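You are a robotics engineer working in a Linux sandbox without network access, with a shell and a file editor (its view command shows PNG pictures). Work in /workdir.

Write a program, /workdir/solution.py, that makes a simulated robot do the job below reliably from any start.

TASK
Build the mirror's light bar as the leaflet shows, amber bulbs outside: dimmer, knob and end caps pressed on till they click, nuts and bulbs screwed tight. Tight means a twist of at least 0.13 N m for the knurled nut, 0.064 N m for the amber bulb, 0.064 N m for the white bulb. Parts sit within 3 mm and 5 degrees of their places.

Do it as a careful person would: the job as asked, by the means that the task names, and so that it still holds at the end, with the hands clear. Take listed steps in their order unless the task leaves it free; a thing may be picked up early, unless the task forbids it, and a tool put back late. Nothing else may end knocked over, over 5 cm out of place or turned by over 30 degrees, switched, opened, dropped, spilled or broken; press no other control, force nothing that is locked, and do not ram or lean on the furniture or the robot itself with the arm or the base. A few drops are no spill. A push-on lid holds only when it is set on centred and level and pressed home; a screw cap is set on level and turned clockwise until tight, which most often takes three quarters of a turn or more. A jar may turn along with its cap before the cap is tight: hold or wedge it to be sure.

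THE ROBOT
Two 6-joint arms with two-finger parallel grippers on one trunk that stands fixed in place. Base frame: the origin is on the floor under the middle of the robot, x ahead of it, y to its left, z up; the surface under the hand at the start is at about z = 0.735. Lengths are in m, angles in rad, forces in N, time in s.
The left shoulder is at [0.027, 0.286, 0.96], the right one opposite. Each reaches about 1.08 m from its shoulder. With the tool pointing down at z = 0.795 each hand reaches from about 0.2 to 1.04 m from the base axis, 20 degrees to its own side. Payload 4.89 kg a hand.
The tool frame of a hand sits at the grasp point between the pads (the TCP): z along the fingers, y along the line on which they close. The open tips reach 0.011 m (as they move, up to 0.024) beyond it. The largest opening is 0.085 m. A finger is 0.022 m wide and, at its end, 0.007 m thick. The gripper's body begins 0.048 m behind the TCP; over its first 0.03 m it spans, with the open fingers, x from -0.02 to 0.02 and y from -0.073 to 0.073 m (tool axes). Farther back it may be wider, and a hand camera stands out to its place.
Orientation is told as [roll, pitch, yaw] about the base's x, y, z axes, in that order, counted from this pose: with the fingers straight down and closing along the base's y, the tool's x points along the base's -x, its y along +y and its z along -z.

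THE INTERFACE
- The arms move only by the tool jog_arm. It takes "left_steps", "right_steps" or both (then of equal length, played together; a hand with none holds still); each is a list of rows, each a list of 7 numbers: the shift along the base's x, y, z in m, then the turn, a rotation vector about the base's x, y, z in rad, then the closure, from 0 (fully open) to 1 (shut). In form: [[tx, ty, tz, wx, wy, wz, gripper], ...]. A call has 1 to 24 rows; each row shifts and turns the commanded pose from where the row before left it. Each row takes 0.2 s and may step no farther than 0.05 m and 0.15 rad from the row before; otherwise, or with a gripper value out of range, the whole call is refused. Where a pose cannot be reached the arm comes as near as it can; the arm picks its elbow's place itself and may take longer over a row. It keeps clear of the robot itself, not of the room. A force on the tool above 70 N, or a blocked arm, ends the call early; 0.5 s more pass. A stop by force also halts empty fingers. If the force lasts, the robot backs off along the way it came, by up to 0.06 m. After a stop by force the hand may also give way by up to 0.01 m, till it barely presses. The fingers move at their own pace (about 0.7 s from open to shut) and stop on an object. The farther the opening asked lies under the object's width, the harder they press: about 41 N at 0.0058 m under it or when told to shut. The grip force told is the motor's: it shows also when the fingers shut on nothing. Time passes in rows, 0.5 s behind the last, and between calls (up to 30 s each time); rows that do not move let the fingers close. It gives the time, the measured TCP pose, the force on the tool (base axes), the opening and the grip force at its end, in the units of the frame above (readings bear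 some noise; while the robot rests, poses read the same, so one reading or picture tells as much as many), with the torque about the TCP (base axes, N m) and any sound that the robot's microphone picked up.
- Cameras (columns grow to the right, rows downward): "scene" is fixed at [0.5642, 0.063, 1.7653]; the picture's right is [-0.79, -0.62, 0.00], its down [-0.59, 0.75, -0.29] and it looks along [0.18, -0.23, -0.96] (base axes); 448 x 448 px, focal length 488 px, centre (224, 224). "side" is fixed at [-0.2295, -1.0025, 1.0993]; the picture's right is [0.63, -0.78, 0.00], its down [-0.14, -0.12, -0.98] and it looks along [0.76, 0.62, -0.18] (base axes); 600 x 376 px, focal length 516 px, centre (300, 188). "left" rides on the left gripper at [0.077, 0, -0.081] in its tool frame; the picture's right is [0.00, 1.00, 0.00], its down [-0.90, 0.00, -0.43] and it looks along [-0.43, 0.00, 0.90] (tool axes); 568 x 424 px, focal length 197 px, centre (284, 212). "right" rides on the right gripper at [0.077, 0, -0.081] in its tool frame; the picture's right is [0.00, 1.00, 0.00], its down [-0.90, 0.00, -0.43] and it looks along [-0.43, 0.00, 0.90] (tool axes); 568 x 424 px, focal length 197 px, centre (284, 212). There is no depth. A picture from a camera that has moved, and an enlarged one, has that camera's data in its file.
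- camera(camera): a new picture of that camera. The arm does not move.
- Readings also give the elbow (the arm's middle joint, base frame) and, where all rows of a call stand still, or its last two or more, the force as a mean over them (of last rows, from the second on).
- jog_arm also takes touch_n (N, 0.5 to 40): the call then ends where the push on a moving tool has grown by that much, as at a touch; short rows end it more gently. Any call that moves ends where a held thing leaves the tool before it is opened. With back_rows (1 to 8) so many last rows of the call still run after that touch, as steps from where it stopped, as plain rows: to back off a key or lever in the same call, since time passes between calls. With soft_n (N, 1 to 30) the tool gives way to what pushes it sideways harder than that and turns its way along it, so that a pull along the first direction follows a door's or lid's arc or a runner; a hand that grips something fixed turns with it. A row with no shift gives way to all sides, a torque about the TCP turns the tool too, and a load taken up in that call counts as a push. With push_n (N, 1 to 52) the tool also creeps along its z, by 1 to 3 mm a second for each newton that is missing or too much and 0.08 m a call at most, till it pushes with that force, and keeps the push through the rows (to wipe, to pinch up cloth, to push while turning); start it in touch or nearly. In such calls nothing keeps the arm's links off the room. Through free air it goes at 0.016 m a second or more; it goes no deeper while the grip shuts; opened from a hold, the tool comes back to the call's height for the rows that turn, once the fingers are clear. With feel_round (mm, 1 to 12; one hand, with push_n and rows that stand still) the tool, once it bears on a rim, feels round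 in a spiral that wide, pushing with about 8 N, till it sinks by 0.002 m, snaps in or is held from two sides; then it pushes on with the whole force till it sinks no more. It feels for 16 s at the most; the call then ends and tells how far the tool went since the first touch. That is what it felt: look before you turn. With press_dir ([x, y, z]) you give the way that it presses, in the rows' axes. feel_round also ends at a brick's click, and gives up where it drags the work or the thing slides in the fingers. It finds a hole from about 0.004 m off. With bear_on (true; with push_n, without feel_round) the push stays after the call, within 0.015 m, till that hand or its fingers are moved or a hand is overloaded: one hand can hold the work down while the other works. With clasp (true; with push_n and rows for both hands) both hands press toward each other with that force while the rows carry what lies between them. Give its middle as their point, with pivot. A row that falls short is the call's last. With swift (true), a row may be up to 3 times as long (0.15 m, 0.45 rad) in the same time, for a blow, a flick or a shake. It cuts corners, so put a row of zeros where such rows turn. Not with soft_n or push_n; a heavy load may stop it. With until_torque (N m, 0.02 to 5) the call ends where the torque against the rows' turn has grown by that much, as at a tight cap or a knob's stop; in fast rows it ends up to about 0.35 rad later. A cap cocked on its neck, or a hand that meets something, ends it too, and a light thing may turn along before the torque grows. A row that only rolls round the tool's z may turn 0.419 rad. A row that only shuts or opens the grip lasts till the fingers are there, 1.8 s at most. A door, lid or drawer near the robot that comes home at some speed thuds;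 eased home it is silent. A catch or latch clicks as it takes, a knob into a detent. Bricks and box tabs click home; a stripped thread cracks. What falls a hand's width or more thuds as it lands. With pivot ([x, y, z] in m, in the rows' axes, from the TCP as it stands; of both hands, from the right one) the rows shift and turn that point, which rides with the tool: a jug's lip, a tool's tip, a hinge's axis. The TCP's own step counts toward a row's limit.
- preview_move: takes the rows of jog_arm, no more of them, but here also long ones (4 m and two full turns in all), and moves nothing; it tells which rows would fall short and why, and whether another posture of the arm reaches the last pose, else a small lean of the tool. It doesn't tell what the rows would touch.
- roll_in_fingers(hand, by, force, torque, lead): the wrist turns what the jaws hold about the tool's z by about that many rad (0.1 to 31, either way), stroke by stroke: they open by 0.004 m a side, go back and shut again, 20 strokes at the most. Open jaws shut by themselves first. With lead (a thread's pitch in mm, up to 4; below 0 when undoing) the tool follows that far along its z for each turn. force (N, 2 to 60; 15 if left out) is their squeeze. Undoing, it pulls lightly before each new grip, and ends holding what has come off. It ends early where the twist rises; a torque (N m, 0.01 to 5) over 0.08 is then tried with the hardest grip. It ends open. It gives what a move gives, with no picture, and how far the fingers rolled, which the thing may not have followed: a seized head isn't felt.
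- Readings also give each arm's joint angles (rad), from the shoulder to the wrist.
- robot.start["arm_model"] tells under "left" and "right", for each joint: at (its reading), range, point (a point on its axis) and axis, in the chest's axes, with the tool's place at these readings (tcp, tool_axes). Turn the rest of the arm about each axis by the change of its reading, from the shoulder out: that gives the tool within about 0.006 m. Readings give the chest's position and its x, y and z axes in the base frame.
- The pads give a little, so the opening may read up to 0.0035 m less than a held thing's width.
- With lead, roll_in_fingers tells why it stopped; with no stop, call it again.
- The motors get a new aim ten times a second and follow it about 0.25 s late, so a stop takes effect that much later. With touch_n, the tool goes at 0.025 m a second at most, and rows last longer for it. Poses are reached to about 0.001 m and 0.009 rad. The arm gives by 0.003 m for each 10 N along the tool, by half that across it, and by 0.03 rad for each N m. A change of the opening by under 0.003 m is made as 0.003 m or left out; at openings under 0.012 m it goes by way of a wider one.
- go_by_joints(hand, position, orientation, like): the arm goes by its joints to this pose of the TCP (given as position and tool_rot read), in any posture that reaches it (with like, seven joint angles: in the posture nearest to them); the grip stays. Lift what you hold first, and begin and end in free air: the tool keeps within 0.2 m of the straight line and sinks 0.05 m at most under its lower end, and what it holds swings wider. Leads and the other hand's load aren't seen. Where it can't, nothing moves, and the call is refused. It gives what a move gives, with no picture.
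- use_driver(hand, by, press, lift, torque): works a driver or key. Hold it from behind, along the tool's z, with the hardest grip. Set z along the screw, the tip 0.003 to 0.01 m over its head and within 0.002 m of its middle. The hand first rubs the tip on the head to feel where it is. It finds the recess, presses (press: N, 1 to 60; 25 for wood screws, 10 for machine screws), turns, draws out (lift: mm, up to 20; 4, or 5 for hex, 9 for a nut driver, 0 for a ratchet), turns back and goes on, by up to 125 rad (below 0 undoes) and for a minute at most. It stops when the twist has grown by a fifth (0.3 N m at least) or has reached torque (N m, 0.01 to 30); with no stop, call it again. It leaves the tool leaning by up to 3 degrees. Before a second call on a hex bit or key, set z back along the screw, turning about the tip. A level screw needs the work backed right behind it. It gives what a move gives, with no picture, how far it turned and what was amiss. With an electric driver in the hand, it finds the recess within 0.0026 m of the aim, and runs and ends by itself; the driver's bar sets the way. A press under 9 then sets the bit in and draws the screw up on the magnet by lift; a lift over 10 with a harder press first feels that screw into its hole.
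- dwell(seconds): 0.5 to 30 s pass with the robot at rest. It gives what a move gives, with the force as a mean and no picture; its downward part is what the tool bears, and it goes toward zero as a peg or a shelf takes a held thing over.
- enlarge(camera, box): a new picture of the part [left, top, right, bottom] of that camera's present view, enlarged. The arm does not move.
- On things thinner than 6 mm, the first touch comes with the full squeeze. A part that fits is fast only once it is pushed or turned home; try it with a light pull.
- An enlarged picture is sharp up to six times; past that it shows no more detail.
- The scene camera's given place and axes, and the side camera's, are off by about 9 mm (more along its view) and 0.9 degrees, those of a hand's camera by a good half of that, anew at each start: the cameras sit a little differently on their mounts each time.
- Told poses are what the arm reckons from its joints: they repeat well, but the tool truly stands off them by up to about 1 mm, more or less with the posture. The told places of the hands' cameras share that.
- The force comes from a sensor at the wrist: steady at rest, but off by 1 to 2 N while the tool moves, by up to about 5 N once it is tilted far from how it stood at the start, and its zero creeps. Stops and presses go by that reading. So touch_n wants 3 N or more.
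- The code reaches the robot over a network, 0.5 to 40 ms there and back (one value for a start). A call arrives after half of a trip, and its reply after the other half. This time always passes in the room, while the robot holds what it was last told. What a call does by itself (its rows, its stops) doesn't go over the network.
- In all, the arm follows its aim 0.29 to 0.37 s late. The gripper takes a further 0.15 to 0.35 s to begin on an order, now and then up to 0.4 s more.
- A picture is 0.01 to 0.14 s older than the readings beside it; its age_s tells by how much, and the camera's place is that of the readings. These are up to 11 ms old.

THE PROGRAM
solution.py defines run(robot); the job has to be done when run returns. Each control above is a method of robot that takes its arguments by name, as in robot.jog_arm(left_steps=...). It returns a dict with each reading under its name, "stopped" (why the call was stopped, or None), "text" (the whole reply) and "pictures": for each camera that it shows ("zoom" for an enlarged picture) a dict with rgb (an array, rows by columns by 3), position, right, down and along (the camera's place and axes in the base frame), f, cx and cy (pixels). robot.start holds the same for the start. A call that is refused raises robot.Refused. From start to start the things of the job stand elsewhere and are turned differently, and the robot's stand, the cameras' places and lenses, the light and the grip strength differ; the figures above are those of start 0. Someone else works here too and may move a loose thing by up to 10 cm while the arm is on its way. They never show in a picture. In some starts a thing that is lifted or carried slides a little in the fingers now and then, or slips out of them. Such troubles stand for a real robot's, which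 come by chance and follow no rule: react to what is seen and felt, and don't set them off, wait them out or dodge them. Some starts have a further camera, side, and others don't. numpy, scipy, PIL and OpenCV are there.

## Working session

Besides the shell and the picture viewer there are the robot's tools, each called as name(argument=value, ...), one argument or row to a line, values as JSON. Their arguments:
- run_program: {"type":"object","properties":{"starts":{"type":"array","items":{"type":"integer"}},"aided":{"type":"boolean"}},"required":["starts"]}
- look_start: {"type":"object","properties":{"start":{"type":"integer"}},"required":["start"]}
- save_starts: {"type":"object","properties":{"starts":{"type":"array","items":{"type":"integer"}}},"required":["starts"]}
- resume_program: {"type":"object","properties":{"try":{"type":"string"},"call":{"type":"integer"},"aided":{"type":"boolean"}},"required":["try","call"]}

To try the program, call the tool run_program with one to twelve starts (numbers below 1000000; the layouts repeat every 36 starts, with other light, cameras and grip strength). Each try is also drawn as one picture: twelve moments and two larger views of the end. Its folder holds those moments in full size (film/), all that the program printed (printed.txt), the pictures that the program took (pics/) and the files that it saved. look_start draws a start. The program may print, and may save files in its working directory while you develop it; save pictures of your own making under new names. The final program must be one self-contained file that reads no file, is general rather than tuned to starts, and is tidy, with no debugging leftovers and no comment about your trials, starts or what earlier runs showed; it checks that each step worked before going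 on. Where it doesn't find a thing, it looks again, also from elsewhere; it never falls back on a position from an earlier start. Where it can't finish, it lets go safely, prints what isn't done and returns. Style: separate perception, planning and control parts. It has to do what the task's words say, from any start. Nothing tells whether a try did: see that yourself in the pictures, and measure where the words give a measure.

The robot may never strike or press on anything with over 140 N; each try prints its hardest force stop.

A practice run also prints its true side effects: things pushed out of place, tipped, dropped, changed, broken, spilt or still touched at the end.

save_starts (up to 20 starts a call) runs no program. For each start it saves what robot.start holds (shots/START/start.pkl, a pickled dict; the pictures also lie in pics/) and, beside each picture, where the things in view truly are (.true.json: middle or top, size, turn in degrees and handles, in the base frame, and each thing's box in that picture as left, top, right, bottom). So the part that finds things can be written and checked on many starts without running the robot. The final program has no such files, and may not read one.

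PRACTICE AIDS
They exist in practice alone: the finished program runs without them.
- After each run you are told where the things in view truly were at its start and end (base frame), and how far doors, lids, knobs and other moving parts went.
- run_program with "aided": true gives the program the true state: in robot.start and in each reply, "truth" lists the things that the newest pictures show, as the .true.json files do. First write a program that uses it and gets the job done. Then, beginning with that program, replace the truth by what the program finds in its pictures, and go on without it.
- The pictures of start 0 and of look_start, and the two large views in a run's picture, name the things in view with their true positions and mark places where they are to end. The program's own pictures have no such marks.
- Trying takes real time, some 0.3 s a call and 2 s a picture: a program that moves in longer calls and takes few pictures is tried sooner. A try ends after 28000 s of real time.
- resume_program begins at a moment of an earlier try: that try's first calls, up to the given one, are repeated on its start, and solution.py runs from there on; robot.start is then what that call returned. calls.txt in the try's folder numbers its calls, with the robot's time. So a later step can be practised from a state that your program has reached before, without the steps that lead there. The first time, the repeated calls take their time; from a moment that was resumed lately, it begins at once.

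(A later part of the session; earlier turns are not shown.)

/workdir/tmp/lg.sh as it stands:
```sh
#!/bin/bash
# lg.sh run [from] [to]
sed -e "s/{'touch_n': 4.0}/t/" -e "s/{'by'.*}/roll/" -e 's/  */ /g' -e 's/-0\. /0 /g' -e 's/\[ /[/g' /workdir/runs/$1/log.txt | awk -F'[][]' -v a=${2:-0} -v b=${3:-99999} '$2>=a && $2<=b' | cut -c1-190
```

View /workdir/tmp/g1.png

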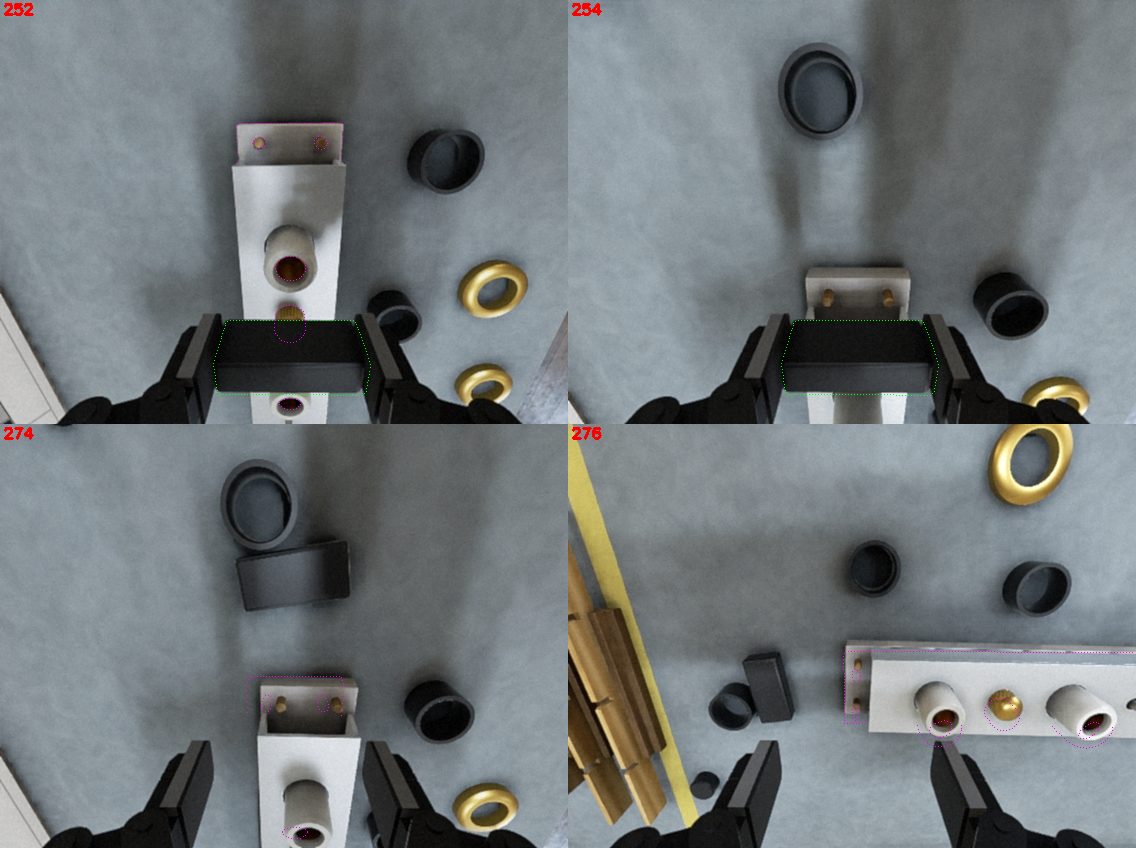

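```bash
cd /workdir && cat src/24_parts.py
```

```text
@dataclass(eq=False)
class Thing:
    kind: str
    pose: np.ndarray
    merit: float = 1.0  # how well the pictures agree with it
    evidence: float = 0.0  # how strongly they speak against its being the other way up

    @property
    def shape(self):
        return SHAPES[self.kind]

    @property
    def middle(self):
        return apply(self.pose, self.shape.middle)

    @property
    def points(self):
        return apply(self.pose, self.shape.points)

    @property
    def samples(self):
        """A few points all around it."""
        return self.points[::max(len(self.points) // 30, 1)]

    @property
    def upright(self):
        return self.pose[2, 2] > 0.9

    @property
    def propped(self):
        """Whether it rests on something else than the bare bench alone."""
        rests = [resting(self.kind, roll)[2, 2] for roll, _, _ in RESTS.get(self.kind, [(0, 0, 0)])]
        return self.points[:, 2].min() > TABLE + 0.004 or np.abs(np.abs(rests) - abs(self.pose[2, 2])).min() > 0.1

    def solids(self, tone=None):
        return self.shape.at(self.pose, tone)

    def overlaps(self, other):
        """Whether one of the two has its middle, or much of its main piece, within the other's main piece."""
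        def inside(a, b):
            points = apply(inverse(b.pose) @ a.pose, (a.shape.solids[0].points + a.shape.middle) / 2)
            planes = b.shape.solids[0].planes
            return np.mean(np.all(points @ planes[:, :3].T + planes[:, 3] < 0, 1)) > 0.15
        return inside(self, other) or inside(other, self)


def lattice(xs, ys, zs):
    return np.array(list(itertools.product(xs, ys, zs))) * MM


def bulb_marks(tint):
    return [(tint, lathe([(14, 4), (8, 12)], count=10), 1), ("white", lathe([(5, -20), (4, -32)], count=6), 0.6)]


# Points within each kind of part, with the tint that pictures show there and its weight; below 0: they don't show it.
MARKS = {
    "cover": [("bare", lattice(np.linspace(-180, 180, 19), (-20, 20), (20,)), -1)],
    "rack": [("wood", lattice(np.linspace(-144, 144, 19), (-14, 14), (22,)), 1)],
    "dimmer": [("green", lattice((-17, -8, 0, 8, 17), (-9, 0, 9), (4, 9, 14)), 1)],
    "cap": [("black", lattice((-24, -12, 0, 12, 24), (-4, 4), (5, 14, 23)), 1)],
    "nut": [("brass", lathe([(5, 4), (5, 10)], count=8), 1)],
    "knob": [("black", lathe([(8, 4), (8, 12)], count=8), 1)],
    "sleeve": [("black", lathe([(14.5, 7), (14.5, 15)], count=12), 1)],
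    "rosette": [("brass", circle(18.8, 6, count=20), 1), ("brass", circle(4, 5, count=6), -0.7)],
    "amber bulb": bulb_marks("amber"),
    "white bulb": bulb_marks("white"),
}


def resting(kind, roll):
    """A part's pose on the bench, with its middle over the origin, when it is rolled about its own x axis."""
    axes, shape = turn(EX * roll), SHAPES[kind]
    return pose(np.r_[-(axes @ shape.middle)[:2], -(shape.points @ axes.T)[:, 2].min()], axes)


# How each kind may rest on the bench: the roll, the number of headings to try over a full turn, and how likely it is.
RESTS = {
    "dimmer": [(90 * DEG, 24, 1.0), (0, 24, 0.95)],
    "cap": [(90 * DEG, 24, 1.0), (0, 24, 1.0)],
    "nut": [(0, 1, 1.0), (90 * DEG, 12, 0.85)],
    "knob": [(0, 1, 1.0), (90 * DEG, 12, 0.85)],
    "sleeve": [(0, 1, 1.0), (90 * DEG, 24, 0.9)],
    "rosette": [(0, 1, 1.0)],
    "amber bulb": [(90 * DEG - BULB_LEAN, 24, 1.0)],
    "white bulb": [(90 * DEG - BULB_LEAN, 24, 1.0)],
}


def tint_map(masks, tint, height):
    """Where all of some views show a tint in their masked pixels, on a level plane over the bench."""
    lack, count = np.zeros((2, *BENCH.shape), np.float32)
    for view, mask in masks.items():
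        pixels = BENCH.pixels(view, TABLE + height)
        seen = view.sample(mask, pixels, nearest=True)
        lack += (1 - view.sample(view.tints[tint], pixels)) ** 2 * seen
        count += seen
    return (1 - np.sqrt(lack / np.maximum(count, 1))) * (count > 0)


def stencil(points):
    """A filter that takes the mean over some places around a cell."""
    cells = np.round(points[:, :2] / BENCH.cell).astype(int)
    reach = np.abs(cells).max()
    kernel = np.zeros((2 * reach + 1,) * 2, np.float32)
    np.add.at(kernel, tuple((cells + reach).T), 1 / len(cells))
    return kernel


def guess_parts(masks, kind):
    """Guesses at parts of a kind: where their tints fill their footprint, but not its surroundings."""
    guesses = []
    for roll, headings, likely in RESTS[kind]:
        rest = resting(kind, roll)
        height = apply(rest, SHAPES[kind].middle)[2]
        maps = {tint: tint_map(masks, tint, height) for tint in {mark[0] for mark in MARKS[kind]}}
        rim, outward = silhouette(apply(rest, SHAPES[kind].solids[0].points), lambda points: points[:, :2], 0.004)
        marks = [(tint, apply(rest, points), weight) for tint, points, weight in MARKS[kind]]
        marks.append((marks[0][0], rim + 0.007 * np.c_[outward, 0 * rim[:, 0]], -sum(max(m[2], 0) for m in marks)))
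        yaws = np.arange(headings) * 2 * np.pi / headings
        scores = np.array([sum(weight * correlate(maps[tint], stencil(points @ turn(UP * yaw).T))
                               for tint, points, weight in marks) for yaw in yaws])
        for cell in BENCH.peaks(scores.max(0), 0.15, 0.012, 40):
            yaw = yaws[scores[(slice(None), *cell)].argmax()]
            for reverse in (0, np.pi) if kind == "dimmer" and roll else (0,):
                guesses.append(Thing(kind, flat(BENCH.xy[cell], yaw + reverse) @ rest, likely))
    return guesses


def settle(views, guess, turns, shifts):
    """For each turn of a guess about its middle, the shift where its outline has the most contrast; the best first."""
    about, views, scored = pose(guess.middle), best_views(views, guess, 4), []
    for axes in turns:
        place, score = about @ pose(axes=axes) @ inverse(about) @ guess.pose, np.zeros(len(shifts))
        for view in views:
            points, normals, tones = visible_outline(view, guess.shape, inverse(view.camera) @ place, [])
            if len(points):
                pixels = view.project(apply(place, points)[:, None] + shifts)
                step = normals[:, None] * max(0.002 * view.scale(guess.middle), 2)
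                score += np.clip(view.ink(pixels - step, tones) - view.ink(pixels + step, tones), 0, 0.3).mean(0)
        scored.append((score.max(), shifted(place, shifts[score.argmax()])))
    return [Thing(guess.kind, place) for _, place in sorted(scored, key=lambda pair: -pair[0])]


def settle_on_bench(views, guess):
    yaws = (0,) if guess.upright and guess.kind not in ("cap", "dimmer") else np.arange(-3, 4) * 14 * DEG
    return settle(views, guess, [turn(UP * yaw) for yaw in yaws], lattice(range(-12, 13, 2), range(-12, 13, 2), (0,)))[0]


def purity(views, thing, others):
    """How well the pictures show a part's tints where it stands (0 to 1); None where no picture shows the place."""
    shares = []
    for view in views:
        hiding, eye = view.around(thing.points, others), view.camera[:3, 3]
        share = 1.0
        for tint, points, weight in MARKS[thing.kind]:
            points = apply(thing.pose, points)
            seen = view.shows(points)
            for solid in hiding:
                seen &= solid.entry(eye, points, 0.001) > 0.97
            if seen.mean() < 0.5:
                break
            found = view.sample(view.tints[tint], view.project(points[seen])).mean()
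            share *= 1 - abs(weight) * (1 - found if weight > 0 else found)
        else:
            shares.append(share)
    return float(np.median(shares)) if shares else None


def best_views(views, thing, count):
    """The nearest views that show all or most of a part."""
    shown = {view: view.shows(thing.points[::5]).mean() for view in views}
    return sorted((view for view in views if shown[view] > 0.65),
                  key=lambda view: -view.scale(thing.middle) * shown[view] ** 4)[:count]


# How far a part may be from a guess (shifts, then turns) when it rests on the bench, and when something props it up.
ON_BENCH = (0.005, 0.005, 0.0003, 1e-5, 1e-5, 0.2)
PROPPED = (0.005, 0.005, 0.003, 0.15, 0.15, 0.3)


def refit_part(views, guess, others, sigmas=ON_BENCH):
    """A part fitted to the pictures from a guess; its merit tells how well edges and tints agree with it."""
    views = best_views(views, guess, 6)
    if not views:
        return replace(guess, merit=0.0)
    place, fit = fit_on_bench(views, guess.shape, guess.pose, (4, 3, 2, 1.5), sigmas, others)
    pure = purity(views, Thing(guess.kind, place), others) or 0
    return replace(guess, pose=place, merit=fit.support * np.sqrt(pure) * (1 - 0.25 / len(views) ** 2))


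# Black parts that only their holes tell top from bottom: the holes' places, and the half spans of the faces, in mm.
HOLED_FACES = {"cap": ((-17, 17), (25, 5)), "knob": ((0,), (7, 7))}


def hole_evidence(view, thing, others):
    """Above 0 if the picture shows holes in a part's bottom face, below 0 if it shows that face plain."""
    places, (long, short) = HOLED_FACES[thing.kind]
    face, eye = apply(thing.pose, lattice(range(-long, long + 1, 2), range(-short, short + 1, 2), (0,))), view.camera[:3, 3]
    facing = unit(eye - face.mean(0)) @ -thing.pose[:3, 2]
    hidden = any((solid.entry(eye, face, 0.001) < 0.99).any() for solid in view.around(face, others))
    if facing < 0.25 or hidden or not view.shows(face).all():
        return 0.0
    light, shifts = view.smooth.mean(2), lattice(range(-3, 4), range(-3, 4), (0,))[:, None]

    def ring(radius, x):
        return view.sample(light, view.project(apply(thing.pose, circle(radius, 0, x, count=16) + shifts)))

    ratio = np.mean([ring(1.5, x).mean(1) / np.maximum(np.percentile(ring(6, x), 30, axis=1), 1) for x in places], 0).min()
    return (1 - 2 * ramp(ratio, 0.65, 0.95)) * ramp(facing * view.scale(thing.middle), 200, 700)


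def dome_evidence(view, thing):
    """Above 0 if the picture shows a rosette's top face domed, below 0 if it shows that face evenly shaded and flat."""
    facing = unit(view.camera[:3, 3] - thing.middle) @ thing.pose[:3, 2]
    if facing < 0.6 or not view.shows(thing.samples).all():
        return 0.0
    light = np.log(view.smooth[..., :2].mean(2) + 10)
    rings = [view.sample(light, view.project(apply(thing.pose, circle(r, 9, count=24)))) for r in (17, 18.8, 20.6)]
    return (2 * ramp(np.percentile(np.ptp(rings, axis=0), 65), 0.05, 0.15) - 1) * ramp(facing * view.scale(thing.middle), 500, 1000)


def right_way_up(views, thing, others):
    """A part, turned over if all pictures so far speak for that."""
    over = replace(thing, pose=thing.pose @ pose(2 * thing.shape.middle, turn(EX * np.pi)))
    evidence = thing.evidence
    if thing.kind in HOLED_FACES:
        evidence += sum(hole_evidence(view, thing, others) - hole_evidence(view, over, others) for view in views)
    elif thing.kind == "rosette":
        evidence += sum(dome_evidence(view, thing) - dome_evidence(view, over) for view in views)
    return replace(over, evidence=-evidence) if evidence < -0.1 else replace(thing, evidence=evidence)


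def find_long_part(views, kind, others):
    """The cover or the rack among other solids, or None."""
    guesses, fitted = [], []
    for guess, _ in long_part_guesses(views, kind):
        if len(guesses) < 10 and all(gap(guess, other) > 0.02 for other in guesses):
            guesses.append(guess)
            place, fit = fit_on_bench(views, SHAPES[kind], guess, (6, 3, 2, 1.5), others=others)
            if fit.support > 0.35:
                fitted.append(Thing(kind, place, fit.support * (purity(views, Thing(kind, place), others) or 0) ** 2))
    return max(fitted, key=lambda thing: thing.merit, default=None)


def find_parts(views, wanted, known):
    """The best matches to the wanted parts (a list of kinds) that stand apart from the known things."""
    others = [solid for thing in known for solid in thing.solids()]
    masks = {view: view.beside(others) for view in views}
    guesses = [guess for kind in set(wanted) for guess in guess_parts(masks, kind)]
    guesses += [Thing(kind, rack.pose @ pose((x * MM, 0, RACK_TOP * MM + 0.04)))
                for rack in known if rack.kind == "rack" for x in RACK_HOLES for kind in set(wanted) if "bulb" in kind]
    fitted = []
    for guess in guesses:
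        if not any(map(guess.overlaps, known)) and (purity(best_views(views, guess, 6), guess, others) or 0) > 0.2:
            settled = settle_on_bench(views, guess)
            for sigmas, likely in [(ON_BENCH, 1.0)] + [(PROPPED, 0.85)] * ("bulb" in guess.kind):
                fitted.append(refit_part(views, settled, others, sigmas))
                fitted[-1].merit *= likely * guess.merit
    found, wanted = [], list(wanted)
    for thing in sorted(fitted, key=lambda thing: -thing.merit):
        if thing.merit > 0.4 and thing.kind in wanted and not any(map(thing.overlaps, found + known)):
            found.append(right_way_up(views, thing, others))
            wanted.remove(thing.kind)
    return found


def find_stray(views, kind, known):
    """A part that has come to rest in any pose, on the bench or on the known things; or None."""
    shape, tint = SHAPES[kind], MARKS[kind][0][0]
    alike = [thing for thing in known if thing.kind in MARKS and MARKS[thing.kind][0][0] == tint]
    masks = {view: view.beside([solid for thing in alike for solid in thing.solids()]) for view in views}
    others = [solid for thing in known for solid in thing.solids()]
    radius, heights = np.ptp(shape.solids[0].points, axis=0).max() / 2 / MM, np.arange(8, 100, 6) * MM
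    scores = np.array([correlate(tints, BENCH.annulus(0, radius)) - correlate(tints, BENCH.annulus(radius + 4, radius + 10))
                       for tints in (tint_map(masks, tint, height) for height in heights)])
    turns, shifts = Rotation.random(300, random_state=0).as_matrix(), lattice(*[range(-9, 10, 3)] * 3)
    fitted = []
    for cell in BENCH.peaks(scores.max(0), 0.12, 0.02, 6):
        blob = Thing(kind, shifted(flat(BENCH.xy[cell], height=heights[scores[(slice(None), *cell)].argmax()]), -shape.middle))
        fitted += [refit_part(views, guess, others, PROPPED) for guess in settle(views, blob, turns, shifts)[:5]]
    fitted = [thing for thing in fitted if thing.merit > 0.4 and not any(map(thing.overlaps, alike))]
    return right_way_up(views, max(fitted, key=lambda thing: thing.merit), others) if fitted else None


def fit_held(view, kind, held):
    """Refine the pose of a part in the tool's frame. Between flat pads it can only slide along them. Gives the fit too."""
    shape, pivot = SHAPES[kind], pose(apply(held, np.zeros(3) if "bulb" in kind else SHAPES[kind].middle))
    wobble = 0.1 if "bulb" in kind else 0.01
    fingers = [Solid(points).moved(inverse(held)) for points in gripper_pieces(view.opening)[:6]]
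    to_camera = inverse(view.mounts[view.hand])

    def placed(x):
        return pivot @ nudge(x) @ inverse(pivot) @ held

    fit = fit_edges([Sighting(view, shape, lambda x: to_camera @ placed(x), fingers, in_hand=True)],
                    (0.003, 0.0005, 0.002, wobble, 0.1, wobble), np.array([3, 2, 1.2, 1]) * MM)
    return placed(fit.x), fit


def find_on_axis(views, kind, place, top, others):
    """A part that stands at a place, or up to `top` above it; its merit is the share of its outline that shows there."""
    fitted = []
    for height in np.arange(0, top + 0.002, 0.004):
        found, fit = fit_on_bench(views, SHAPES[kind], shifted(place, height * UP), (2.5, 1.5, 1.2),
                                  (0.001, 0.001, 0.001, 0.02, 0.02, 0.01), others)
        fitted.append(Thing(kind, found, fit.support * (fit.count > 15) - 3 * height))
    return max(fitted, key=lambda thing: thing.merit)
```

```bash
cd /workdir && for r in 021_start0 022_start1 022_start2 022_start3 022_start4 023_start1 024_start11 024_start12 024_start14; do echo "== $r"; awk '/MOVE/{p=($0 ~ /-> the (cap|dimmer|knob)/)} p' runs/$r/log.txt | grep -E "MOVE|opening|held .* fit|TOUCH|push_n|snap|TOP|part " | sed -e "s/{'touch_n': 4.0}/t/" -e 's/  */ /g' -e 's/ stopped in row.*//' -e 's/spread.*//' -e "s/{'push_n': /{/" | cut -c1-100 | awk '/MOVE/{printf "\n%s %s ", $1,$4; next} {sub(/^\[[0-9]*\] /,""); printf "| %s", $0}' | sed -e 's/F \[[^]]*\]//g' -e 's/op 0.0[0-9]*//g' -e 's/held [a-z]* fit/H/g' -e 's/sup [0-9.]* n [0-9]*//g' -e 's/  */ /g' -e 's/opening [-0-9.]* force/grip/' -e 's/part [a-z]*/P/' -e 's/merit [0-9.]* sup [0-9.]*//' -e 's/-0\. /0 /g' ; echo; done
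```

```text
== 021_start0

[54] dimmer | P [-0.3 0.4 -0.1 0 0. 0.1] | grip 40.6| H [-0.5 0 0. 0. 0.5 -0.1] | r {24} z 42.0 snap
[140] cap | P [ 1.1 0.2 -0.3 0 0 0 ] | grip 40.4| H [0 0. 0.8 0 -4. 0.1] | r {24} z 59.0 | r {24, 'feel_round': 3} z 50.8 | H [-0.3 0.1 0.5 -0.2 -0.4 0.2] | r {24} z 59.2 | r {24, 'feel_round': 3} z 50.8 | H [-0.3 0.1 0.7 -0.1 -1.9 0.2] | r {24} z 58.9 | r {24, 'feel_round': 3} z 60.1 the right tool went since the first to| H [-0.4 0.1 0.6 -0.2 0.7 0.2] 
[230] cap | P [ 0.3 0.2 -0.3 0 0 -0.5] | grip 40.7| H [-0.3 0.1 1.1 0.1 -4.9 -0.1] | r {24} z 40.4 snap
[265] knob | P [ 0.4 0.4 -0.1 0 0 0 ] | grip 40.5| H [-0.6 -0.2 0.3 0. -1.2 0 ] | r {24} z 71.3 snap
[283] cap | P [ 0.1 0.4 -0.3 0. 0. -0.3] | grip 39.7| H [ 0.1 -0.1 0.1 0. -0.8 0.1] | r {24} z 49.1 | r {24, 'feel_round': 3} z 39.2 
== 022_start1

[66] dimmer | P [0. 0. 0. 0. 0. 0.] 
[111] dimmer | P [ 0.4 0.1 -0.1 0 0. 0. ] | grip 27.9| H [-0.2 -0.2 0.2 0. -0.3 -0.1] | r t z 49.1 TOUCH| r {26} z 41.9 snap 
[212] knob | P [ 0.4 0 0 0. 0 0.2] | grip 22.4| H [-0.4 -0.1 0.3 0. -1.2 0. ] | r t z 72.8 TOUCH| r {26} z 64.3 snap 
[248] cap | P [ 0.2 -1.2 -0.3 0 0 0. ] | grip 25.4| H [-0.1 0 0.1 -0.1 -0.3 0.2] | H [-0.1 0 0.1 -0.2 -0.1 0.2] | r t z 25.3 TOUCH
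[306] cap | P [ 0.1 -0.5 -0.1 0 0. 0.2] | grip 25.5| H [0 -0.3 0.2 0.1 -0.8 0.1] | r t z 50.2 TOUCH| r {26} z 36.1 snap | r {26} z 33.8 
[329] cap | P [-1.1 -0.4 -0.1 0 0 -0.7] | grip 25.8| H [-0.8 0 0.6 -0.1 -3.2 0. ] | l t z 42.0 TOUCH| l {26} z 34.4 snap | l {26} z 34.4 
== 022_start2

[53] dimmer | P [-0.1 0 -0.1 0 0. -0.1] | grip 28.4| H [-0.7 -0.1 0.7 0 1. 0 ] | r t z 49.1 TOUCH| r {26} z 42.0 snap 
[210] cap | P [ 0.2 -0.6 -0.1 0 0 -0.5] 
[217] cap | P [-0.1 -0.6 -0.1 0 0 0.6] 
[221] cap | P [0 -0.1 -0.1 0 0 -0.6] 
[225] cap | P [-0.1 0.3 -0.1 0. 0 0.5] 
[229] cap | P [ 0.1 0.2 -0.1 0 0 -0.2] | grip 26.7| H [-0.1 0.1 0. 0.1 -0.2 -0.1] | l t z 48.5 TOUCH| l {26} z 38.1 snap 
[250] cap | P [ 0.7 1.8 -0.1 0 0 0 ] | grip 26.9| H [-0.5 0.2 0.6 -0.1 -1.4 0.1] | r t z 50.0 TOUCH| r {26} z 39.7 snap 
[273] knob | P [ 0.2 -0.1 0 0 0. 0.7] | grip 26.5| H [-1.2 0. 1.2 0 -1.2 0. ] | r t z 80.2 TOUCH| r {26} z 65.0 snap | r {26} z 64.5 
== 022_start3

[55] dimmer | P [-0.6 0.5 -0.1 0 0 -0.1] | grip 27.3| H [-0.5 -0.2 1.2 0 -0.5 0.1] | r t z 49.6 TOUCH| r {26} z 42.5 snap 
[151] cap | P [-0.3 -0.7 -0.2 0 0 -1. ] | grip 27.5| H [-0.2 -0.2 1.1 0.1 -5.3 0. ] | r t z 50.9 TOUCH| r {26} z 38.3 snap 
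[172] knob | P [-0.3 -0.2 -0.1 0 0. -0.5] | grip 27.5| H [-0.5 0.1 0.6 0 -0.5 0. ] | r t z 72.3 TOUCH| r {26} z 64.9 snap 
[192] cap | P [ 0.9 -0.4 -0.1 0 0 0. ] | grip 27.6| H [-0.2 0 0.8 0.1 -0.7 -0.1] | H [-0.2 0 0.8 0.1 -0.8 -0.1] | r t z 25.1 TOUCH
[248] cap | P [-0.1 -0.1 -0.1 0 0 0.2] | grip 27.9| H [-0.4 -0.1 0.2 -0.1 -1.5 0.1] | H [-0.4 -0.1 0.2 -0.1 -1.4 0.1] | r t z 24.7 TOUCH
[305] cap | P [ 0.3 -0.4 -0.2 0 0. 0.7] | grip 27.2| H [-0.3 -0.1 0.7 0.2 -0.7 -0.2] | H [-0.3 -0.1 0.7 0.3 -0.6 -0.3] | r t z 24.9 TOUCH
== 022_start4

[66] dimmer | P [-0.2 0.6 -0.1 0 0. 0.5] | grip 41.4| H [-0.8 0.2 0.7 0. 0.7 0.1] | r t z 48.5 TOUCH| r {26} z 41.8 snap 
[141] cap | P [ 0.5 -0.7 0 0. 0. -0.8] | grip 40.7| H [-0.2 0 0.7 -0.2 -2.2 0.2] | r t z 50.3 TOUCH| r {26} z 40.3 snap 
[163] knob | P [-0.8 -0.4 0 0. 0 0.3] | grip 40.7| H [-1.1 -0.2 1.4 0. -0.4 0 ] | r t z 80.9 TOUCH| r {26} z 70.9 | r {44} z 65.0 snap 
[215] cap | P [-0.1 1.2 -0.1 0. 0. -0.3] | grip 41.4| H [-0.8 0.1 0.9 0.1 -1.6 0 ] | H [-0.8 0. 1. 0 -1.6 0. ] | r t z 25.2 TOUCH
[272] cap | P [ 0.4 -0.2 -0.1 0 0 -0.7] | grip 41.1| H [-0.5 0. 0.8 0.1 -1.3 -0.2] | r t z 40.8 TOUCH| r {26} z 39.6 snap 
== 023_start1

== 024_start11

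[54] dimmer | P [-1. 0.2 -0.1 0 0. 0.1] | grip 29.0| H [-1.9 0. 2.7 0 -4.5 0 ] | H [0 0.2 0.1 0. -0.2 0 ] | r t z 52.2 TOUCH| r {26} z 50.1 | r {26, 'feel_round': 3} z 41.7 snap it sank and bears again, or is he| r {26} z 41.7 
[161] cap | P [ 0.3 -0.2 -0.2 0 0 0.1] | grip 29.0| H [-0.2 0.3 0.3 0 -1.6 -0.1] | H [ 0. 0.2 0.2 -0.2 -1.4 0. ] | r t z 41.7 snap TOUCH| r {26} z 41.6 
[185] cap | P [-0.3 0.3 -0.1 0. 0. -0.2] | grip 29.2| H [-0.4 0.1 0.6 0. -2.1 -0.1] | H [-0.4 0.1 0.6 0. -2.1 -0.1] | r t z 41.2 TOUCH| r {26} z 40.1 snap 
[359] knob | P [-0.7 0.1 -0.1 0. 0 -1.3] | grip 29.1| H [-1. -0.1 0.8 0. -1.9 0 ] | H [-1.3 -0.1 0.9 0. -1.1 0 ] | r t z 72.6 TOUCH| r {26} z 68.3 snap 
== 024_start12

[53] dimmer | P [-0.7 0.1 -0.1 0 0. 0.3] | grip 29.6| H [-0.6 0 0.6 0 0.2 0.1] | H [-1. 0. 0.9 -0.1 0.6 0.2] | r t z 49.5 TOUCH| r {26} z 42.0 snap 
[157] cap | P [ 0.3 0.3 -0.3 0 0 -0.7] | grip 26.5| H [-0.3 0. 0.3 0.1 -1.4 -0.1] | H [-0.1 0.3 0. 0.1 -2.2 -0.1] | r t z 50.1 TOUCH| r {26} z 39.5 snap 
[192] knob | P [-0.1 -0.5 -0.1 0. 0 -0.7] | grip 29.6| H [-0.8 -0.5 0.9 0.1 -0.8 0 ] | H [-0.8 -0.4 0.9 0.1 -0.5 0. ] | r t z 71.3 TOUCH| r {26} z 65.2 snap 
[226] cap | P [0 -1. -0.1 0. 0 0.4] | grip 26.1| H [-0.6 -0.2 0.6 0.1 -1. 0 ] | H [-0.2 0.2 -1.5 0.1 6.2 -0.1] | r t z 52.2 TOUCH| r {26} z 48.6 | TOP PRESS| r t z 70.1 TOUCH| r {42} z 68.4 snap 
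== 024_start14

[52] dimmer | P [ 1.2 -0.8 -0.1 0 0 0.5] | grip 23.7| H [-1.2 -0.3 1.3 0 0.6 -0.2] | H [-1.6 -0.4 1.6 0 0.7 -0.1] | r t z 50.7 TOUCH| r {26} z 50.6 | r {26, 'feel_round': 3} z 46.4 the right tool went since the first tou| r {26} z 42.3 snap 
[177] cap | P [-2.4 3.8 0 0 0 -0.4] 
[180] cap | P [ 0.2 -0.2 -0.1 0 0 -0.8] | grip 21.0| H [-0.5 0. 0.7 0.2 -1.8 -0.2] | H [-0.5 0. 0.7 0.1 -1.9 -0.2] | l t z 41.9 TOUCH| l {26} z 34.1 | l {26} z 34.1 | TOP PRESS| l {} z 34.5 snap | l t z 67.3 TOUCH| l {42} z 66.5 
[240] cap | P [ 0.3 -2.2 0 0. 0 -0.7] | grip 18.9| H [ 0.3 -0.1 0.4 -0.1 -3.6 0.2] | H [ 0.3 -0.1 0.4 -0.1 -3.5 0.1] | r t z 50.6 TOUCH| r {26} z 36.0 | r {26} z 34.0 | TOP PRESS| r {42} z 42.9 | r {42} z 39.0 
[353] cap | P [ 0.3 -0.6 0 0. 0. 0.3] | grip 19.0| H [-0.6 0.1 0.8 -0.2 -3.3 0.1] | H [-0.6 0.1 0.7 -0.1 -3.3 0.1] | r t z 39.8 snap TOUCH| r {26} z 34.0 
[375] knob | P [0 -1.4 0 0. 0. -0.1] | grip 21.1| H [-1. -0.2 1.2 0. 0.2 0 ] | H [-1.2 -0.1 1.5 0. 0.1 0 ] | r t z 80.4 TOUCH| r {26} z 64.8 snap | r {26} z 64.7 
```

```bash
cd /workdir && tmp/lg.sh 024_start11 203 362 | cut -c1-170; cat runs/024_start11/printed.txt | head -20
```

```text
[205] eased z 40.1 [-0.6 -0.1 0. ]
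[205] inserted True [-0.2 -0.2 0.4 0 0.1 0.3]
[209] rail True [-0.3 -0.3 -0.1] 0.11 sup 0.80 n 74 [0.48 0.11]
[209] seated? [0.3 0.1 -0.2 -0.1 0.5 0.1] 0.76
[209] MOVE 1111s knob right at [0.984, -0.537] tilt 12,12 cost 1.9 -> [0.564, -0.166]
[212] part knob [-0.4 -0.4 -0.1 0. 0. -0.5] merit 0.57 sup 0.76
[214] r t z 27.4 F [0. 0.6 0.3] op 0.0381 
[214] feel err [-0.2 0 -0.2 0.3 0.1 -0.3]
[214] grip err [-0.2 0 -0.2 0.3 0.1 -0.3]
[215] opening -0.4 force 29.0
[218] held knob fit [-0.5 0.2 0.8 0 0.2 0. ] sup 0.98 n 44 spread [0.7 0.2 1. 0.6 3.5 0.6]
[219] r {} z 42.6 F [0. 0.6 -0.1] op 0.016 the held thing left the tool stopped in row 3 (right hand)=the held thing left the tool; the commanded pose is now the measured
[219] SETBACK the knob is not between the fingers
[243] rail True [-0.1 0.3 0.4] -0.04 sup 0.80 n 1136 [0.08 0.11]
[261] rail True [0 -0.3 0.5] 0.0 sup 0.84 n 3035 [0.04 0.06]
[261] seated? [0. 0. 0. 0. 0. 0.] 0.00
[261] SURVEY 1188s [0.7071, -0.287] 90.3 13 13 rac:0.88 sle:0.93 sle:0.91 sle:0.87 whi:0.87 ros:0.81 ros:0.81 whi:0.78 ros:0.78 ros:0.77 amb:0.74 sle:0.63 kno:0.61 amb:0.
[261] MOVE 1192s rosette right at [0.624, -0.107] tilt 0,0 cost 0.0 -> [0.806, -0.106]
[264] part rosette [0 -0.2 0. 0 0 0.4] merit 0.71 sup 0.95
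[266] r t z 23.7 F [-0.7 0.1 -0.2] op 0.0604 
[266] feel err [0.1 0.2 -0.4 0.2 0. 0. ]
[266] grip err [0.1 0.2 -0.4 0.2 0. 0. ]
[267] opening -1.6 force 29.2
[270] held rosette fit [0.3 0.3 -0.4 -0.1 -0.4 0. ] sup 0.96 n 149 spread [0.4 0.1 0.6 0.5 0.7 0.6]
[272] r t z 23.5 F [-0.1 0. -0.2] op 0.0444 TOUCH stopped in row 5 (right hand)=the force on the tool changed by as much as was asked; the commanded pose now lies on the 
[272] feel err [0.1 0 4.1 -0.1 0.3 0.3]
[274] MOVE 1213s rosette right at [0.557, -0.248] tilt 0,0 cost 0.0 -> [0.806, -0.248]
[277] part rosette [0.8 -0.2 0.1 0 0 0.8] merit 0.70 sup 0.95
[279] r t z 24.4 F [-0.2 -0.1 -0.2] op 0.0609 
[279] feel err [0.5 -0.1 0.4 -0.2 -0.3 0.4]
[279] grip err [0.5 -0.1 0.4 -0.2 -0.3 0.4]
[280] opening 0.1 force 29.9
[283] held rosette fit [0.6 0.2 -0.4 0 -0.2 0. ] sup 0.90 n 152 spread [0.4 0.1 0.6 0.5 0.7 0.6]
[285] r t z 24.6 F [-0.5 0. 0.1] op 0.0461 TOUCH stopped in row 5 (right hand)=the force on the tool changed by as much as was asked; the commanded pose now lies on the r
[285] feel err [0.5 -0.3 4.5 0. 0.1 0.2]
[287] SETBACK no way is found to bring the knob at +0 mm
[312] rail True [-0.1 -0.3 0.1] 0.06 sup 0.89 n 934 [0.07 0.13]
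[330] rail True [0. 0.1 0.4] -0.05 sup 0.87 n 2835 [0.04 0.06]
[330] seated? [0. 0. 0. 0. 0. 0.] 0.00
[330] SURVEY 1298s [0.707, -0.2873] 90.3 13 13 rac:0.81 sle:0.93 ros:0.90 sle:0.90 sle:0.84 ros:0.83 whi:0.81 ros:0.79 whi:0.79 ros:0.76 amb:0.72 kno:0.66 amb:0.63 sle:0.
[330] MOVE 1306s knob right at [0.616, -0.165] tilt 53,37 cost 10.0 -> [0.614, -0.138]
[333] part knob [1. -0.1 0 0. 0 -0.2] merit 0.54 sup 0.96
[335] r t z 25.7 F [0. 1.2 -1.4] op 0.0381 
[335] feel err [0. -0.3 0. 0 -0.2 -0.4]
[335] grip err [0. -0.3 0. 0 -0.2 -0.4]
[336] opening 0.0 force 29.0
[340] held knob fit [-0.4 0.4 0.3 0 0.6 0 ] sup 0.96 n 47 spread [1.1 0.2 1.5 0.6 3.3 0.6]
[342] r t z 27.6 F [-0.4 1.4 -0.9] op 0.024 TOUCH stopped in row 5 (right hand)=the force on the tool changed by as much as was asked; the commanded pose now lies on the 
[342] feel err [0.8 0.7 3.5 0.1 0.3 0.2]
[344] MOVE 1329s knob left at [0.614, -0.13] tilt 37,53 cost 5.3 -> [0.614, -0.13]
[349] part knob [-2.2 -0.8 0. 0. 0 1.1] merit 0.69 sup 0.95
[351] l t z 27.1 F [-1. 0.2 0.3] op 0.0384 
[351] feel err [-0.2 -0.2 -0.6 0.1 0.1 0.3]
[351] grip err [-0.2 -0.2 -0.6 0.1 0.1 0.3]
[352] opening -0.9 force 29.1
[355] held knob fit [0.5 -0.4 0 0. -0.4 0. ] sup 1.00 n 47 spread [1. 0.2 1.5 0.6 3.4 0.6]
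[357] l t z 24.2 F [-0.1 -0.5 0.3] op 0.0231 TOUCH stopped in row 5 (left hand)=the force on the tool changed by as much as was asked; the commanded pose now lies on the 
[357] feel err [-0.2 -0.2 2.9 0 0 0.1]
[359] MOVE 1349s knob right at [0.614, -0.13] tilt 0,0 cost 0.1 -> the knob at +0 mm
Setback: the knob is not between the fingers.
Setback: no way is found to bring the knob at +0 mm.
The light bar is built.
```

```bash
cd /workdir && cat tmp/ed.py && cp -r src tmp/src_024 && python3 - <<'EOF'
exec(open('/workdir/tmp/ed.py').read())
import inspect
print([k for k in globals() if not k.startswith('_')])
EOF
```

```text
def sub(f,a,b):
    f='/workdir/src/'+f; s=open(f).read(); assert s.count(a)==1,(f,s.count(a),a); open(f,'w').write(s.replace(a,b))
def rep(f,start,end,b):
    """replace from start marker up to (not including) end marker"""
    f='/workdir/src/'+f; s=open(f).read(); assert s.count(start)==1,(f,s.count(start),start); i=s.index(start); j=s.index(end,i+1) if end else len(s); open(f,'w').write(s[:i]+b+s[j:])
['sub', 'rep', 'inspect']
```

```bash
cd /workdir && cat src/20_view.py src/22_find.py
```

```text
# ======================================================================================================================
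# PERCEPTION
# ======================================================================================================================

CAMERA_ON_TOOL = pose((0.077, 0, -0.0817), Rotation.from_matrix(
    np.array([[0, 1, 0], [-0.9026, 0, -0.4305], [-0.4305, 0, 0.9026]]).T).as_matrix())


class View:
    """A picture of a hand's camera, with the hand's pose. `mounts` holds each camera's pose on its tool."""

    def __init__(self, picture, hand, tool, opening, mounts):
        self.rgb = np.ascontiguousarray(picture["rgb"])
        self.f = float(picture["f"])
        self.centre = np.array([picture["cx"], picture["cy"]], float) - 0.5
        self.hand, self.tool, self.opening, self.mounts = hand, tool, opening, mounts
        self.size = np.array(self.rgb.shape[1::-1])
        self.smooth = cv2.GaussianBlur(self.rgb.astype(np.float32), (0, 0), 0.8)
        self.darkness = -(self.smooth.min(2) / 160) ** 1.25
        self.yellowness = self.smooth @ np.array([0.5, 0.5, -1], np.float32) / 120 + 0.7 * self.darkness
        self.masked_for, self.mask = None, None

    @property
    def clear(self):
        """A mask of the pixels that the gripper surely leaves free."""
        mount = self.mounts[self.hand]
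        if self.masked_for is not mount:
            margin = 0.006 if mount is CAMERA_ON_TOOL else 0.0012
            self.masked_for, self.mask = mount, np.ones(self.rgb.shape[:2], np.uint8)
            for points in gripper_pieces(self.opening)[:7]:
                grown = (points[:, None] + margin * np.vstack([np.eye(3), -np.eye(3)])).reshape(-1, 3)
                self.paint(self.mask, apply(self.tool, grown), 0)
        return self.mask

    @cached_property
    def tints(self):
        """For each colour of the kit, and for the bare bench, how much each pixel has it (0 to 1)."""
        r, g, b = self.smooth[::3, ::3].reshape(-1, 3).T
        greyish = (b > 0.99 * r) & (b > 0.96 * g) & (b < 1.45 * r) & (g > 75) & (g < 205)
        bench = np.median(np.c_[r, g, b][greyish], 0) if greyish.any() else np.array([135, 146, 154], np.float32)
        red, light, blue = np.moveaxis(np.log(self.smooth / bench + 0.03), 2, 0)
        warm, yellow = red - light, light - blue
        plain = ramp(np.abs(warm) + np.abs(yellow), 0.42, 0.26)
        tape = ramp(light, 0.1, 0.2) * ramp(warm, 0.2, 0.15) * ramp(np.abs(yellow - 0.45), 0.35, 0.25)
        return {"black": ramp(light, -0.2, -0.8) * plain,
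                "brass": ramp(yellow, 0.38, 0.52) * ramp(warm, 0.05, 0.15),
                "amber": ramp(yellow, 0.55, 0.8) * ramp(warm, 0.12, 0.2) * ramp(light, -0.7, -0.4),
                "wood": ramp(yellow, 0.2, 0.28) * ramp(warm, 0.1, 0.16),
                "green": ramp(warm, -0.2, -0.32) * ramp(yellow, 0.0, 0.1),
                "white": ramp(light, 0.08, 0.26) * ramp(np.abs(warm - 0.06) + np.abs(yellow - 0.05), 0.22, 0.11),
                "bare": np.maximum(tape, ramp(light, -0.68, -0.55) * ramp(light + 2 * np.maximum(warm, -0.05), 0.36, 0.28)
                                   * ramp(np.abs(warm + 0.03), 0.17, 0.12) * ramp(np.abs(yellow - 0.07), 0.22, 0.16))}

    @property
    def camera(self):
        return self.tool @ self.mounts[self.hand]

    def pixels(self, in_camera):
        return self.centre + self.f * in_camera[..., :2] / np.maximum(in_camera[..., 2:], 0.005)

    def project(self, points):
        return self.pixels(apply(inverse(self.camera), points))

    def on_plane(self, pixels, z):
        rays = np.concatenate([(pixels - self.centre) / self.f, np.ones_like(pixels[..., :1])], -1)
        rays = rays @ self.camera[:3, :3].T
        return self.camera[:3, 3] + rays * (z - self.camera[2, 3]) / np.minimum(rays[..., 2:], -1e-3)

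    def scale(self, point):
        """Pixels for each metre at a point."""
        return self.f / max(apply(inverse(self.camera), point)[2], 0.02)

    def sample(self, image, pixels, nearest=False):
        values = cv2.remap(image, np.atleast_2d(pixels[..., 0]).astype(np.float32),
                           np.atleast_2d(pixels[..., 1]).astype(np.float32),
                           cv2.INTER_NEAREST if nearest else cv2.INTER_LINEAR, borderMode=cv2.BORDER_CONSTANT)
        return values if pixels.ndim > 2 else values[0]

    def ink(self, pixels, tones):
        """Along each row of pixels, what is higher within a piece of that row's tone than around it."""
        darkness, yellowness = self.sample(self.darkness, pixels), self.sample(self.yellowness, pixels)
        return np.sign(tones)[:, None] * np.where(np.abs(tones)[:, None] == YELLOW, yellowness, darkness)

    def beside(self, solids):
        """A mask of the pixels that neither the gripper nor any of some solids covers."""
        mask, to_camera = self.clear.copy(), inverse(self.camera)
        for solid in solids:
            if len(corners := solid.before(to_camera)):
                self.paint(mask, corners, 0)
        return mask

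    def shows(self, points):
        return self.sample(self.clear, self.project(points), nearest=True) > 0

    def around(self, points, solids):
        """Those of some solids that overlap a set of points in the picture, or nearly do."""
        pixels, margin = self.project(points), 0.006 * self.scale(points[0])
        low, high = pixels.min(0) - margin, pixels.max(0) + margin
        spans = ((solid, self.project(solid.points)) for solid in solids)
        return [solid for solid, span in spans if np.all(span.max(0) > low) and np.all(span.min(0) < high)]

    def paint(self, image, points, value):
        """Fill the outline of a convex set of points."""
        hull = cv2.convexHull(np.clip(self.project(points), -2e4, 2e4).astype(np.float32))
        cv2.fillConvexPoly(image, np.round(hull * 16).astype(np.int32), value, shift=4)


@dataclass
class Edges:
    """Points of a shape's outline, with where the picture shows them."""
    points: np.ndarray
    normals: np.ndarray
    found: np.ndarray
    tried: int


def visible_outline(view, shape, to_camera, blockers):
    """Points, normals and tones of the outlines of a shape that nothing hides."""
    def project(points):
        return view.pixels(apply(to_camera, points))

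    eye = inverse(to_camera)[:3, 3]
    rows = [np.zeros((0, 6))]
    for piece in shape.solids + shape.bores:
        is_bore = isinstance(piece, Bore)
        if piece.tone and is_bore and piece.faces(eye) and apply(to_camera, piece.rims[0])[:, 2].min() > 0.01:
            points, normals = piece.outline(project, 3.0)
        elif piece.tone and not is_bore and len(corners := piece.before(to_camera)):
            points, normals = silhouette(corners, project, 3.0)
        else:
            continue
        keep = np.all((project(points) > 2) & (project(points) < view.size - 3), 1)
        for other in shape.solids + blockers:
            if not keep.any():
                break
            if other is not piece and not (is_bore and other is piece.piece):
                limit = np.inf if other.tone == piece.tone and not is_bore else 0.997
                keep[keep] = ~(other.entry(eye, points[keep], 0.0002) < limit)
        rows.append(np.c_[points, normals, np.full(len(points), piece.tone)][keep])
    rows = np.vstack(rows)
    return rows[:, :3], rows[:, 3:5], rows[:, 5]


def find_edges(view, shape, to_camera, reach, blockers=(), in_hand=False):
    """Search the picture across a shape's outline, up to `reach` to either side."""
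    points, normals, tones = visible_outline(view, shape, to_camera, list(blockers))
    if not len(points):
        return Edges(points, normals, np.zeros((0, 2)), 0)
    in_camera = apply(to_camera, points)
    pixels = view.pixels(in_camera)
    widths = np.maximum(reach * view.f / in_camera[:, 2], 2.5)[:, None]
    offsets = np.arange(-np.ceil(widths.max()) - 2, np.ceil(widths.max()) + 2.1, 0.5)
    line = pixels[:, None] + offsets[:, None] * normals[:, None]
    along = normals[:, None, ::-1] * (1, -1)
    ink = sum(view.ink(line + k * along, tones) for k in (-1, 0, 1)) / 3
    free = view.sample(np.ones_like(view.clear) if in_hand else view.clear, line, nearest=True) > 0
    free &= np.all((line > 1) & (line < view.size - 2), 2)
    drop = (ink[:, :-4] - ink[:, 4:]) * (free[:, :-4] & free[:, 4:])
    offsets = offsets[2:-2]
    peaks = (drop >= np.roll(drop, 1, 1)) & (drop >= np.roll(drop, -1, 1)) & (np.abs(offsets) <= widths)
    merit = np.sqrt(np.maximum(drop, 0)) * peaks * (1 - 0.5 * (offsets / widths) ** 2)
    best = np.clip(merit.argmax(1), 1, len(offsets) - 2)
    rows = np.arange(len(points))
    before, top, after = drop[rows, best - 1], drop[rows, best], drop[rows, best + 1]
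    offset = offsets[best] + 0.25 * (before - after) / np.minimum(before - 2 * top + after, -1e-6)
    seen = free[:, free.shape[1] // 2]
    good = seen & (top > 0.045) & (merit[rows, best] > 0)
    return Edges(points[good], normals[good], (pixels + offset[:, None] * normals)[good], int(seen.sum()))


@dataclass
class Sighting:
    """A shape in a view; `to_camera` gives its pose in the camera's frame for the numbers being fitted."""
    view: View
    shape: Shape
    to_camera: callable
    blockers: tuple = ()
    in_hand: bool = False


@dataclass
class Fit:
    x: np.ndarray
    support: float
    count: int
    spread: np.ndarray


def fit_edges(sightings, sigmas, reaches):
    """Find the numbers, near zero within their sigmas, that lay the shapes' outlines on the pictures' edges."""
    sigmas = np.asarray(sigmas, float)
    x, normal = np.zeros(len(sigmas)), np.eye(len(sigmas))
    for reach in reaches:
        edges = [find_edges(s.view, s.shape, s.to_camera(x * sigmas), reach, s.blockers, s.in_hand) for s in sightings]
        tried = sum(e.tried for e in edges)
        if sum(len(e.points) for e in edges) < 8:
            return Fit(x * sigmas, 0.0, 0, sigmas)
        scales = np.concatenate([s.view.f / apply(s.to_camera(x * sigmas), e.points)[:, 2]
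                                 for s, e in zip(sightings, edges)])

        def misses(x):
            return np.concatenate([
                np.sum((s.view.pixels(apply(s.to_camera(x * sigmas), e.points)) - e.found) * e.normals, 1)
                for s, e in zip(sightings, edges)])

        noise = np.hypot(0.7, 0.0002 * scales)
        miss = misses(x)
        jacobian = np.array([(misses(x + 1e-3 * axis) - miss) * 1e3 for axis in np.eye(len(x))]).T
        step = np.zeros(len(x))
        for width in np.geomspace(0.7, 0.2, 6):
            weight = 1 / (1 + ((miss + jacobian @ step) / np.maximum(width * reach * scales, 0.6)) ** 2) ** 2
            weight /= 4 * noise ** 2
            normal = jacobian.T @ (weight[:, None] * jacobian) + np.eye(len(x))
            step = -np.linalg.solve(normal, jacobian.T @ (weight * miss) + x)
        x = x + step
    close = np.abs(misses(x)) < np.hypot(1.0, 0.0005 * scales)
    return Fit(x * sigmas, close.sum() / max(tried, 1), int(close.sum()),
               np.sqrt(np.diag(np.linalg.inv(normal))) * sigmas)


class Grid:
    """A patch of the bench in square cells, rows along x and columns along y."""

    def __init__(self, low, high, cell=0.002):
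        self.low, self.cell = np.array(low[:2], float), cell
        xs, ys = (np.arange(a, b, cell) for a, b in zip(low[:2], high[:2]))
        self.xy = np.stack(np.meshgrid(xs, ys, indexing="ij"), -1)
        self.shape = self.xy.shape[:2]

    def index(self, points):
        cells = np.round((np.asarray(points)[..., :2] - self.low) / self.cell).astype(int)
        return tuple(np.clip(cells[..., k], 0, self.shape[k] - 1) for k in (0, 1))

    def pixels(self, view, z):
        return view.project(np.dstack([self.xy, np.full(self.shape, z)]))

    def footprint(self, points):
        mask = np.zeros(self.shape, np.uint8)
        hull = cv2.convexHull(((points[:, 1::-1] - self.low[::-1]) / self.cell).astype(np.float32))
        cv2.fillConvexPoly(mask, np.round(hull * 16).astype(np.int32), 1, shift=4)
        return mask > 0

    def kernel(self, test, reach):
        """An averaging filter over the cells, at (x, y) in mm from its middle, that pass the test."""
        span = np.arange(-int(reach * MM / self.cell) - 1, int(reach * MM / self.cell) + 2) * self.cell / MM
        mask = test(*np.meshgrid(span, span, indexing="ij")).astype(np.float32)
        return mask / mask.sum()

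    def annulus(self, inner, outer):
        return self.kernel(lambda x, y: (np.hypot(x, y) >= inner) & (np.hypot(x, y) <= outer), outer)

    def peaks(self, score, least, apart, count):
        """Cells where a score has its highest local tops."""
        size = 2 * int(apart / self.cell) + 1
        cells = np.argwhere((score >= cv2.dilate(score, np.ones((size, size)))) & (score > least))
        return [tuple(c) for c in sorted(cells, key=lambda c: -score[tuple(c)])[:count]]


BENCH = Grid((0.36, -0.9), (1.26, 0.6))


def correlate(image, kernel):
    return cv2.filter2D(image, -1, kernel[:, :], borderType=cv2.BORDER_REPLICATE)


def flat(xy, yaw=0.0, height=0.0):
    return pose((xy[0], xy[1], TABLE + height), turn(UP * yaw))


# For the long parts: the places and the height of their holes, and the radii of a hole's core and of its rim.
HOLE_ROWS = {"rail": (SOCKETS, SOCKET_TOP - 1, 5, (9.5, 12)),
             "cover": (SOCKETS, COVER_HEIGHT - 1, 11, (17, 23)),
             "rack": (RACK_HOLES, RACK_TOP, 5, (10, 16))}


def hole_contrast(view, kind, grid):
    """How much each cell looks like one of a long part's dark holes."""
    _, height, core, rim = HOLE_ROWS[kind]
    pixels = grid.pixels(view, TABLE + height * MM)
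    ink = -np.log(view.sample(view.smooth.min(2), pixels) + 40)
    seen = view.sample(np.ones_like(view.clear), pixels, nearest=True)
    ring = correlate(ink, grid.annulus(*rim))
    uneven = np.sqrt(np.maximum(correlate(ink * ink, grid.annulus(*rim)) - ring ** 2, 0))
    return (correlate(ink, grid.annulus(0, core)) - ring - 0.7 * uneven) * cv2.erode(seen, np.ones((11, 11)))


def hole_rows(view, kind):
    """Guesses (contrast, pose) at a long part, from a row of dark holes in one picture; two of them may be hidden."""
    places = np.array(HOLE_ROWS[kind][0]) * MM
    score = hole_contrast(view, kind, BENCH)
    loose = np.clip(cv2.dilate(score, np.ones((3, 3))), 0, 0.8)
    guesses = []
    for a, b in itertools.combinations([BENCH.xy[spot] for spot in BENCH.peaks(score, 0.3, 0.012, 30)], 2):
        for first, last in itertools.combinations(places, 2):
            along = (b - a) / (last - first)
            if abs(np.linalg.norm(along) - 1) < 0.06:
                holes = a + (places - first)[:, None] * along
                guesses.append((loose[BENCH.index(holes)].sum(), flat(holes.mean(0), heading(along * np.sign(along[1])))))
    return guesses


def fit_on_bench(views, shape, guess, reaches, sigmas=(0.01, 0.01, 0.0003, 1e-5, 1e-5, 0.1), others=()):
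    """Refine a pose among other solids, in turns about the base's axes. Gives the pose and the fit."""
    def placed(x):
        return pose(guess[:3, 3] + x[:3], turn(x[3:]) @ guess[:3, :3])

    points, back = apply(guess, shape.points), inverse(guess)
    fit = fit_edges([Sighting(view, shape, lambda x, to_camera=inverse(view.camera): to_camera @ placed(x),
                              [solid.moved(back) for solid in view.around(points, others)])
                     for view in views], sigmas, np.array(reaches) * MM)
    return placed(fit.x), fit


def long_part_guesses(views, kind):
    """Pairs of a pose and the view that suggests it, the likeliest first."""
    guesses = sorted(((*guess, view) for view in views for guess in hole_rows(view, kind)), key=lambda g: -g[0])
    return [guess[1:] for guess in guesses]


def find_rail(views, shape):
    """The rail's rough pose, or None. Each picture is taken by itself, so the cameras need no calibration."""
    for guess, view in long_part_guesses(views, "rail")[:60]:
        place, fit = fit_on_bench([view], shape, guess, (6, 3, 2, 1.5), (0.01, 0.01, 0.005, 0.01, 0.01, 0.05))
        if fit.support > 0.7 and fit.count > 100:
            return flat(place[:2, 3], heading(place[:, 0]))
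    return None
```

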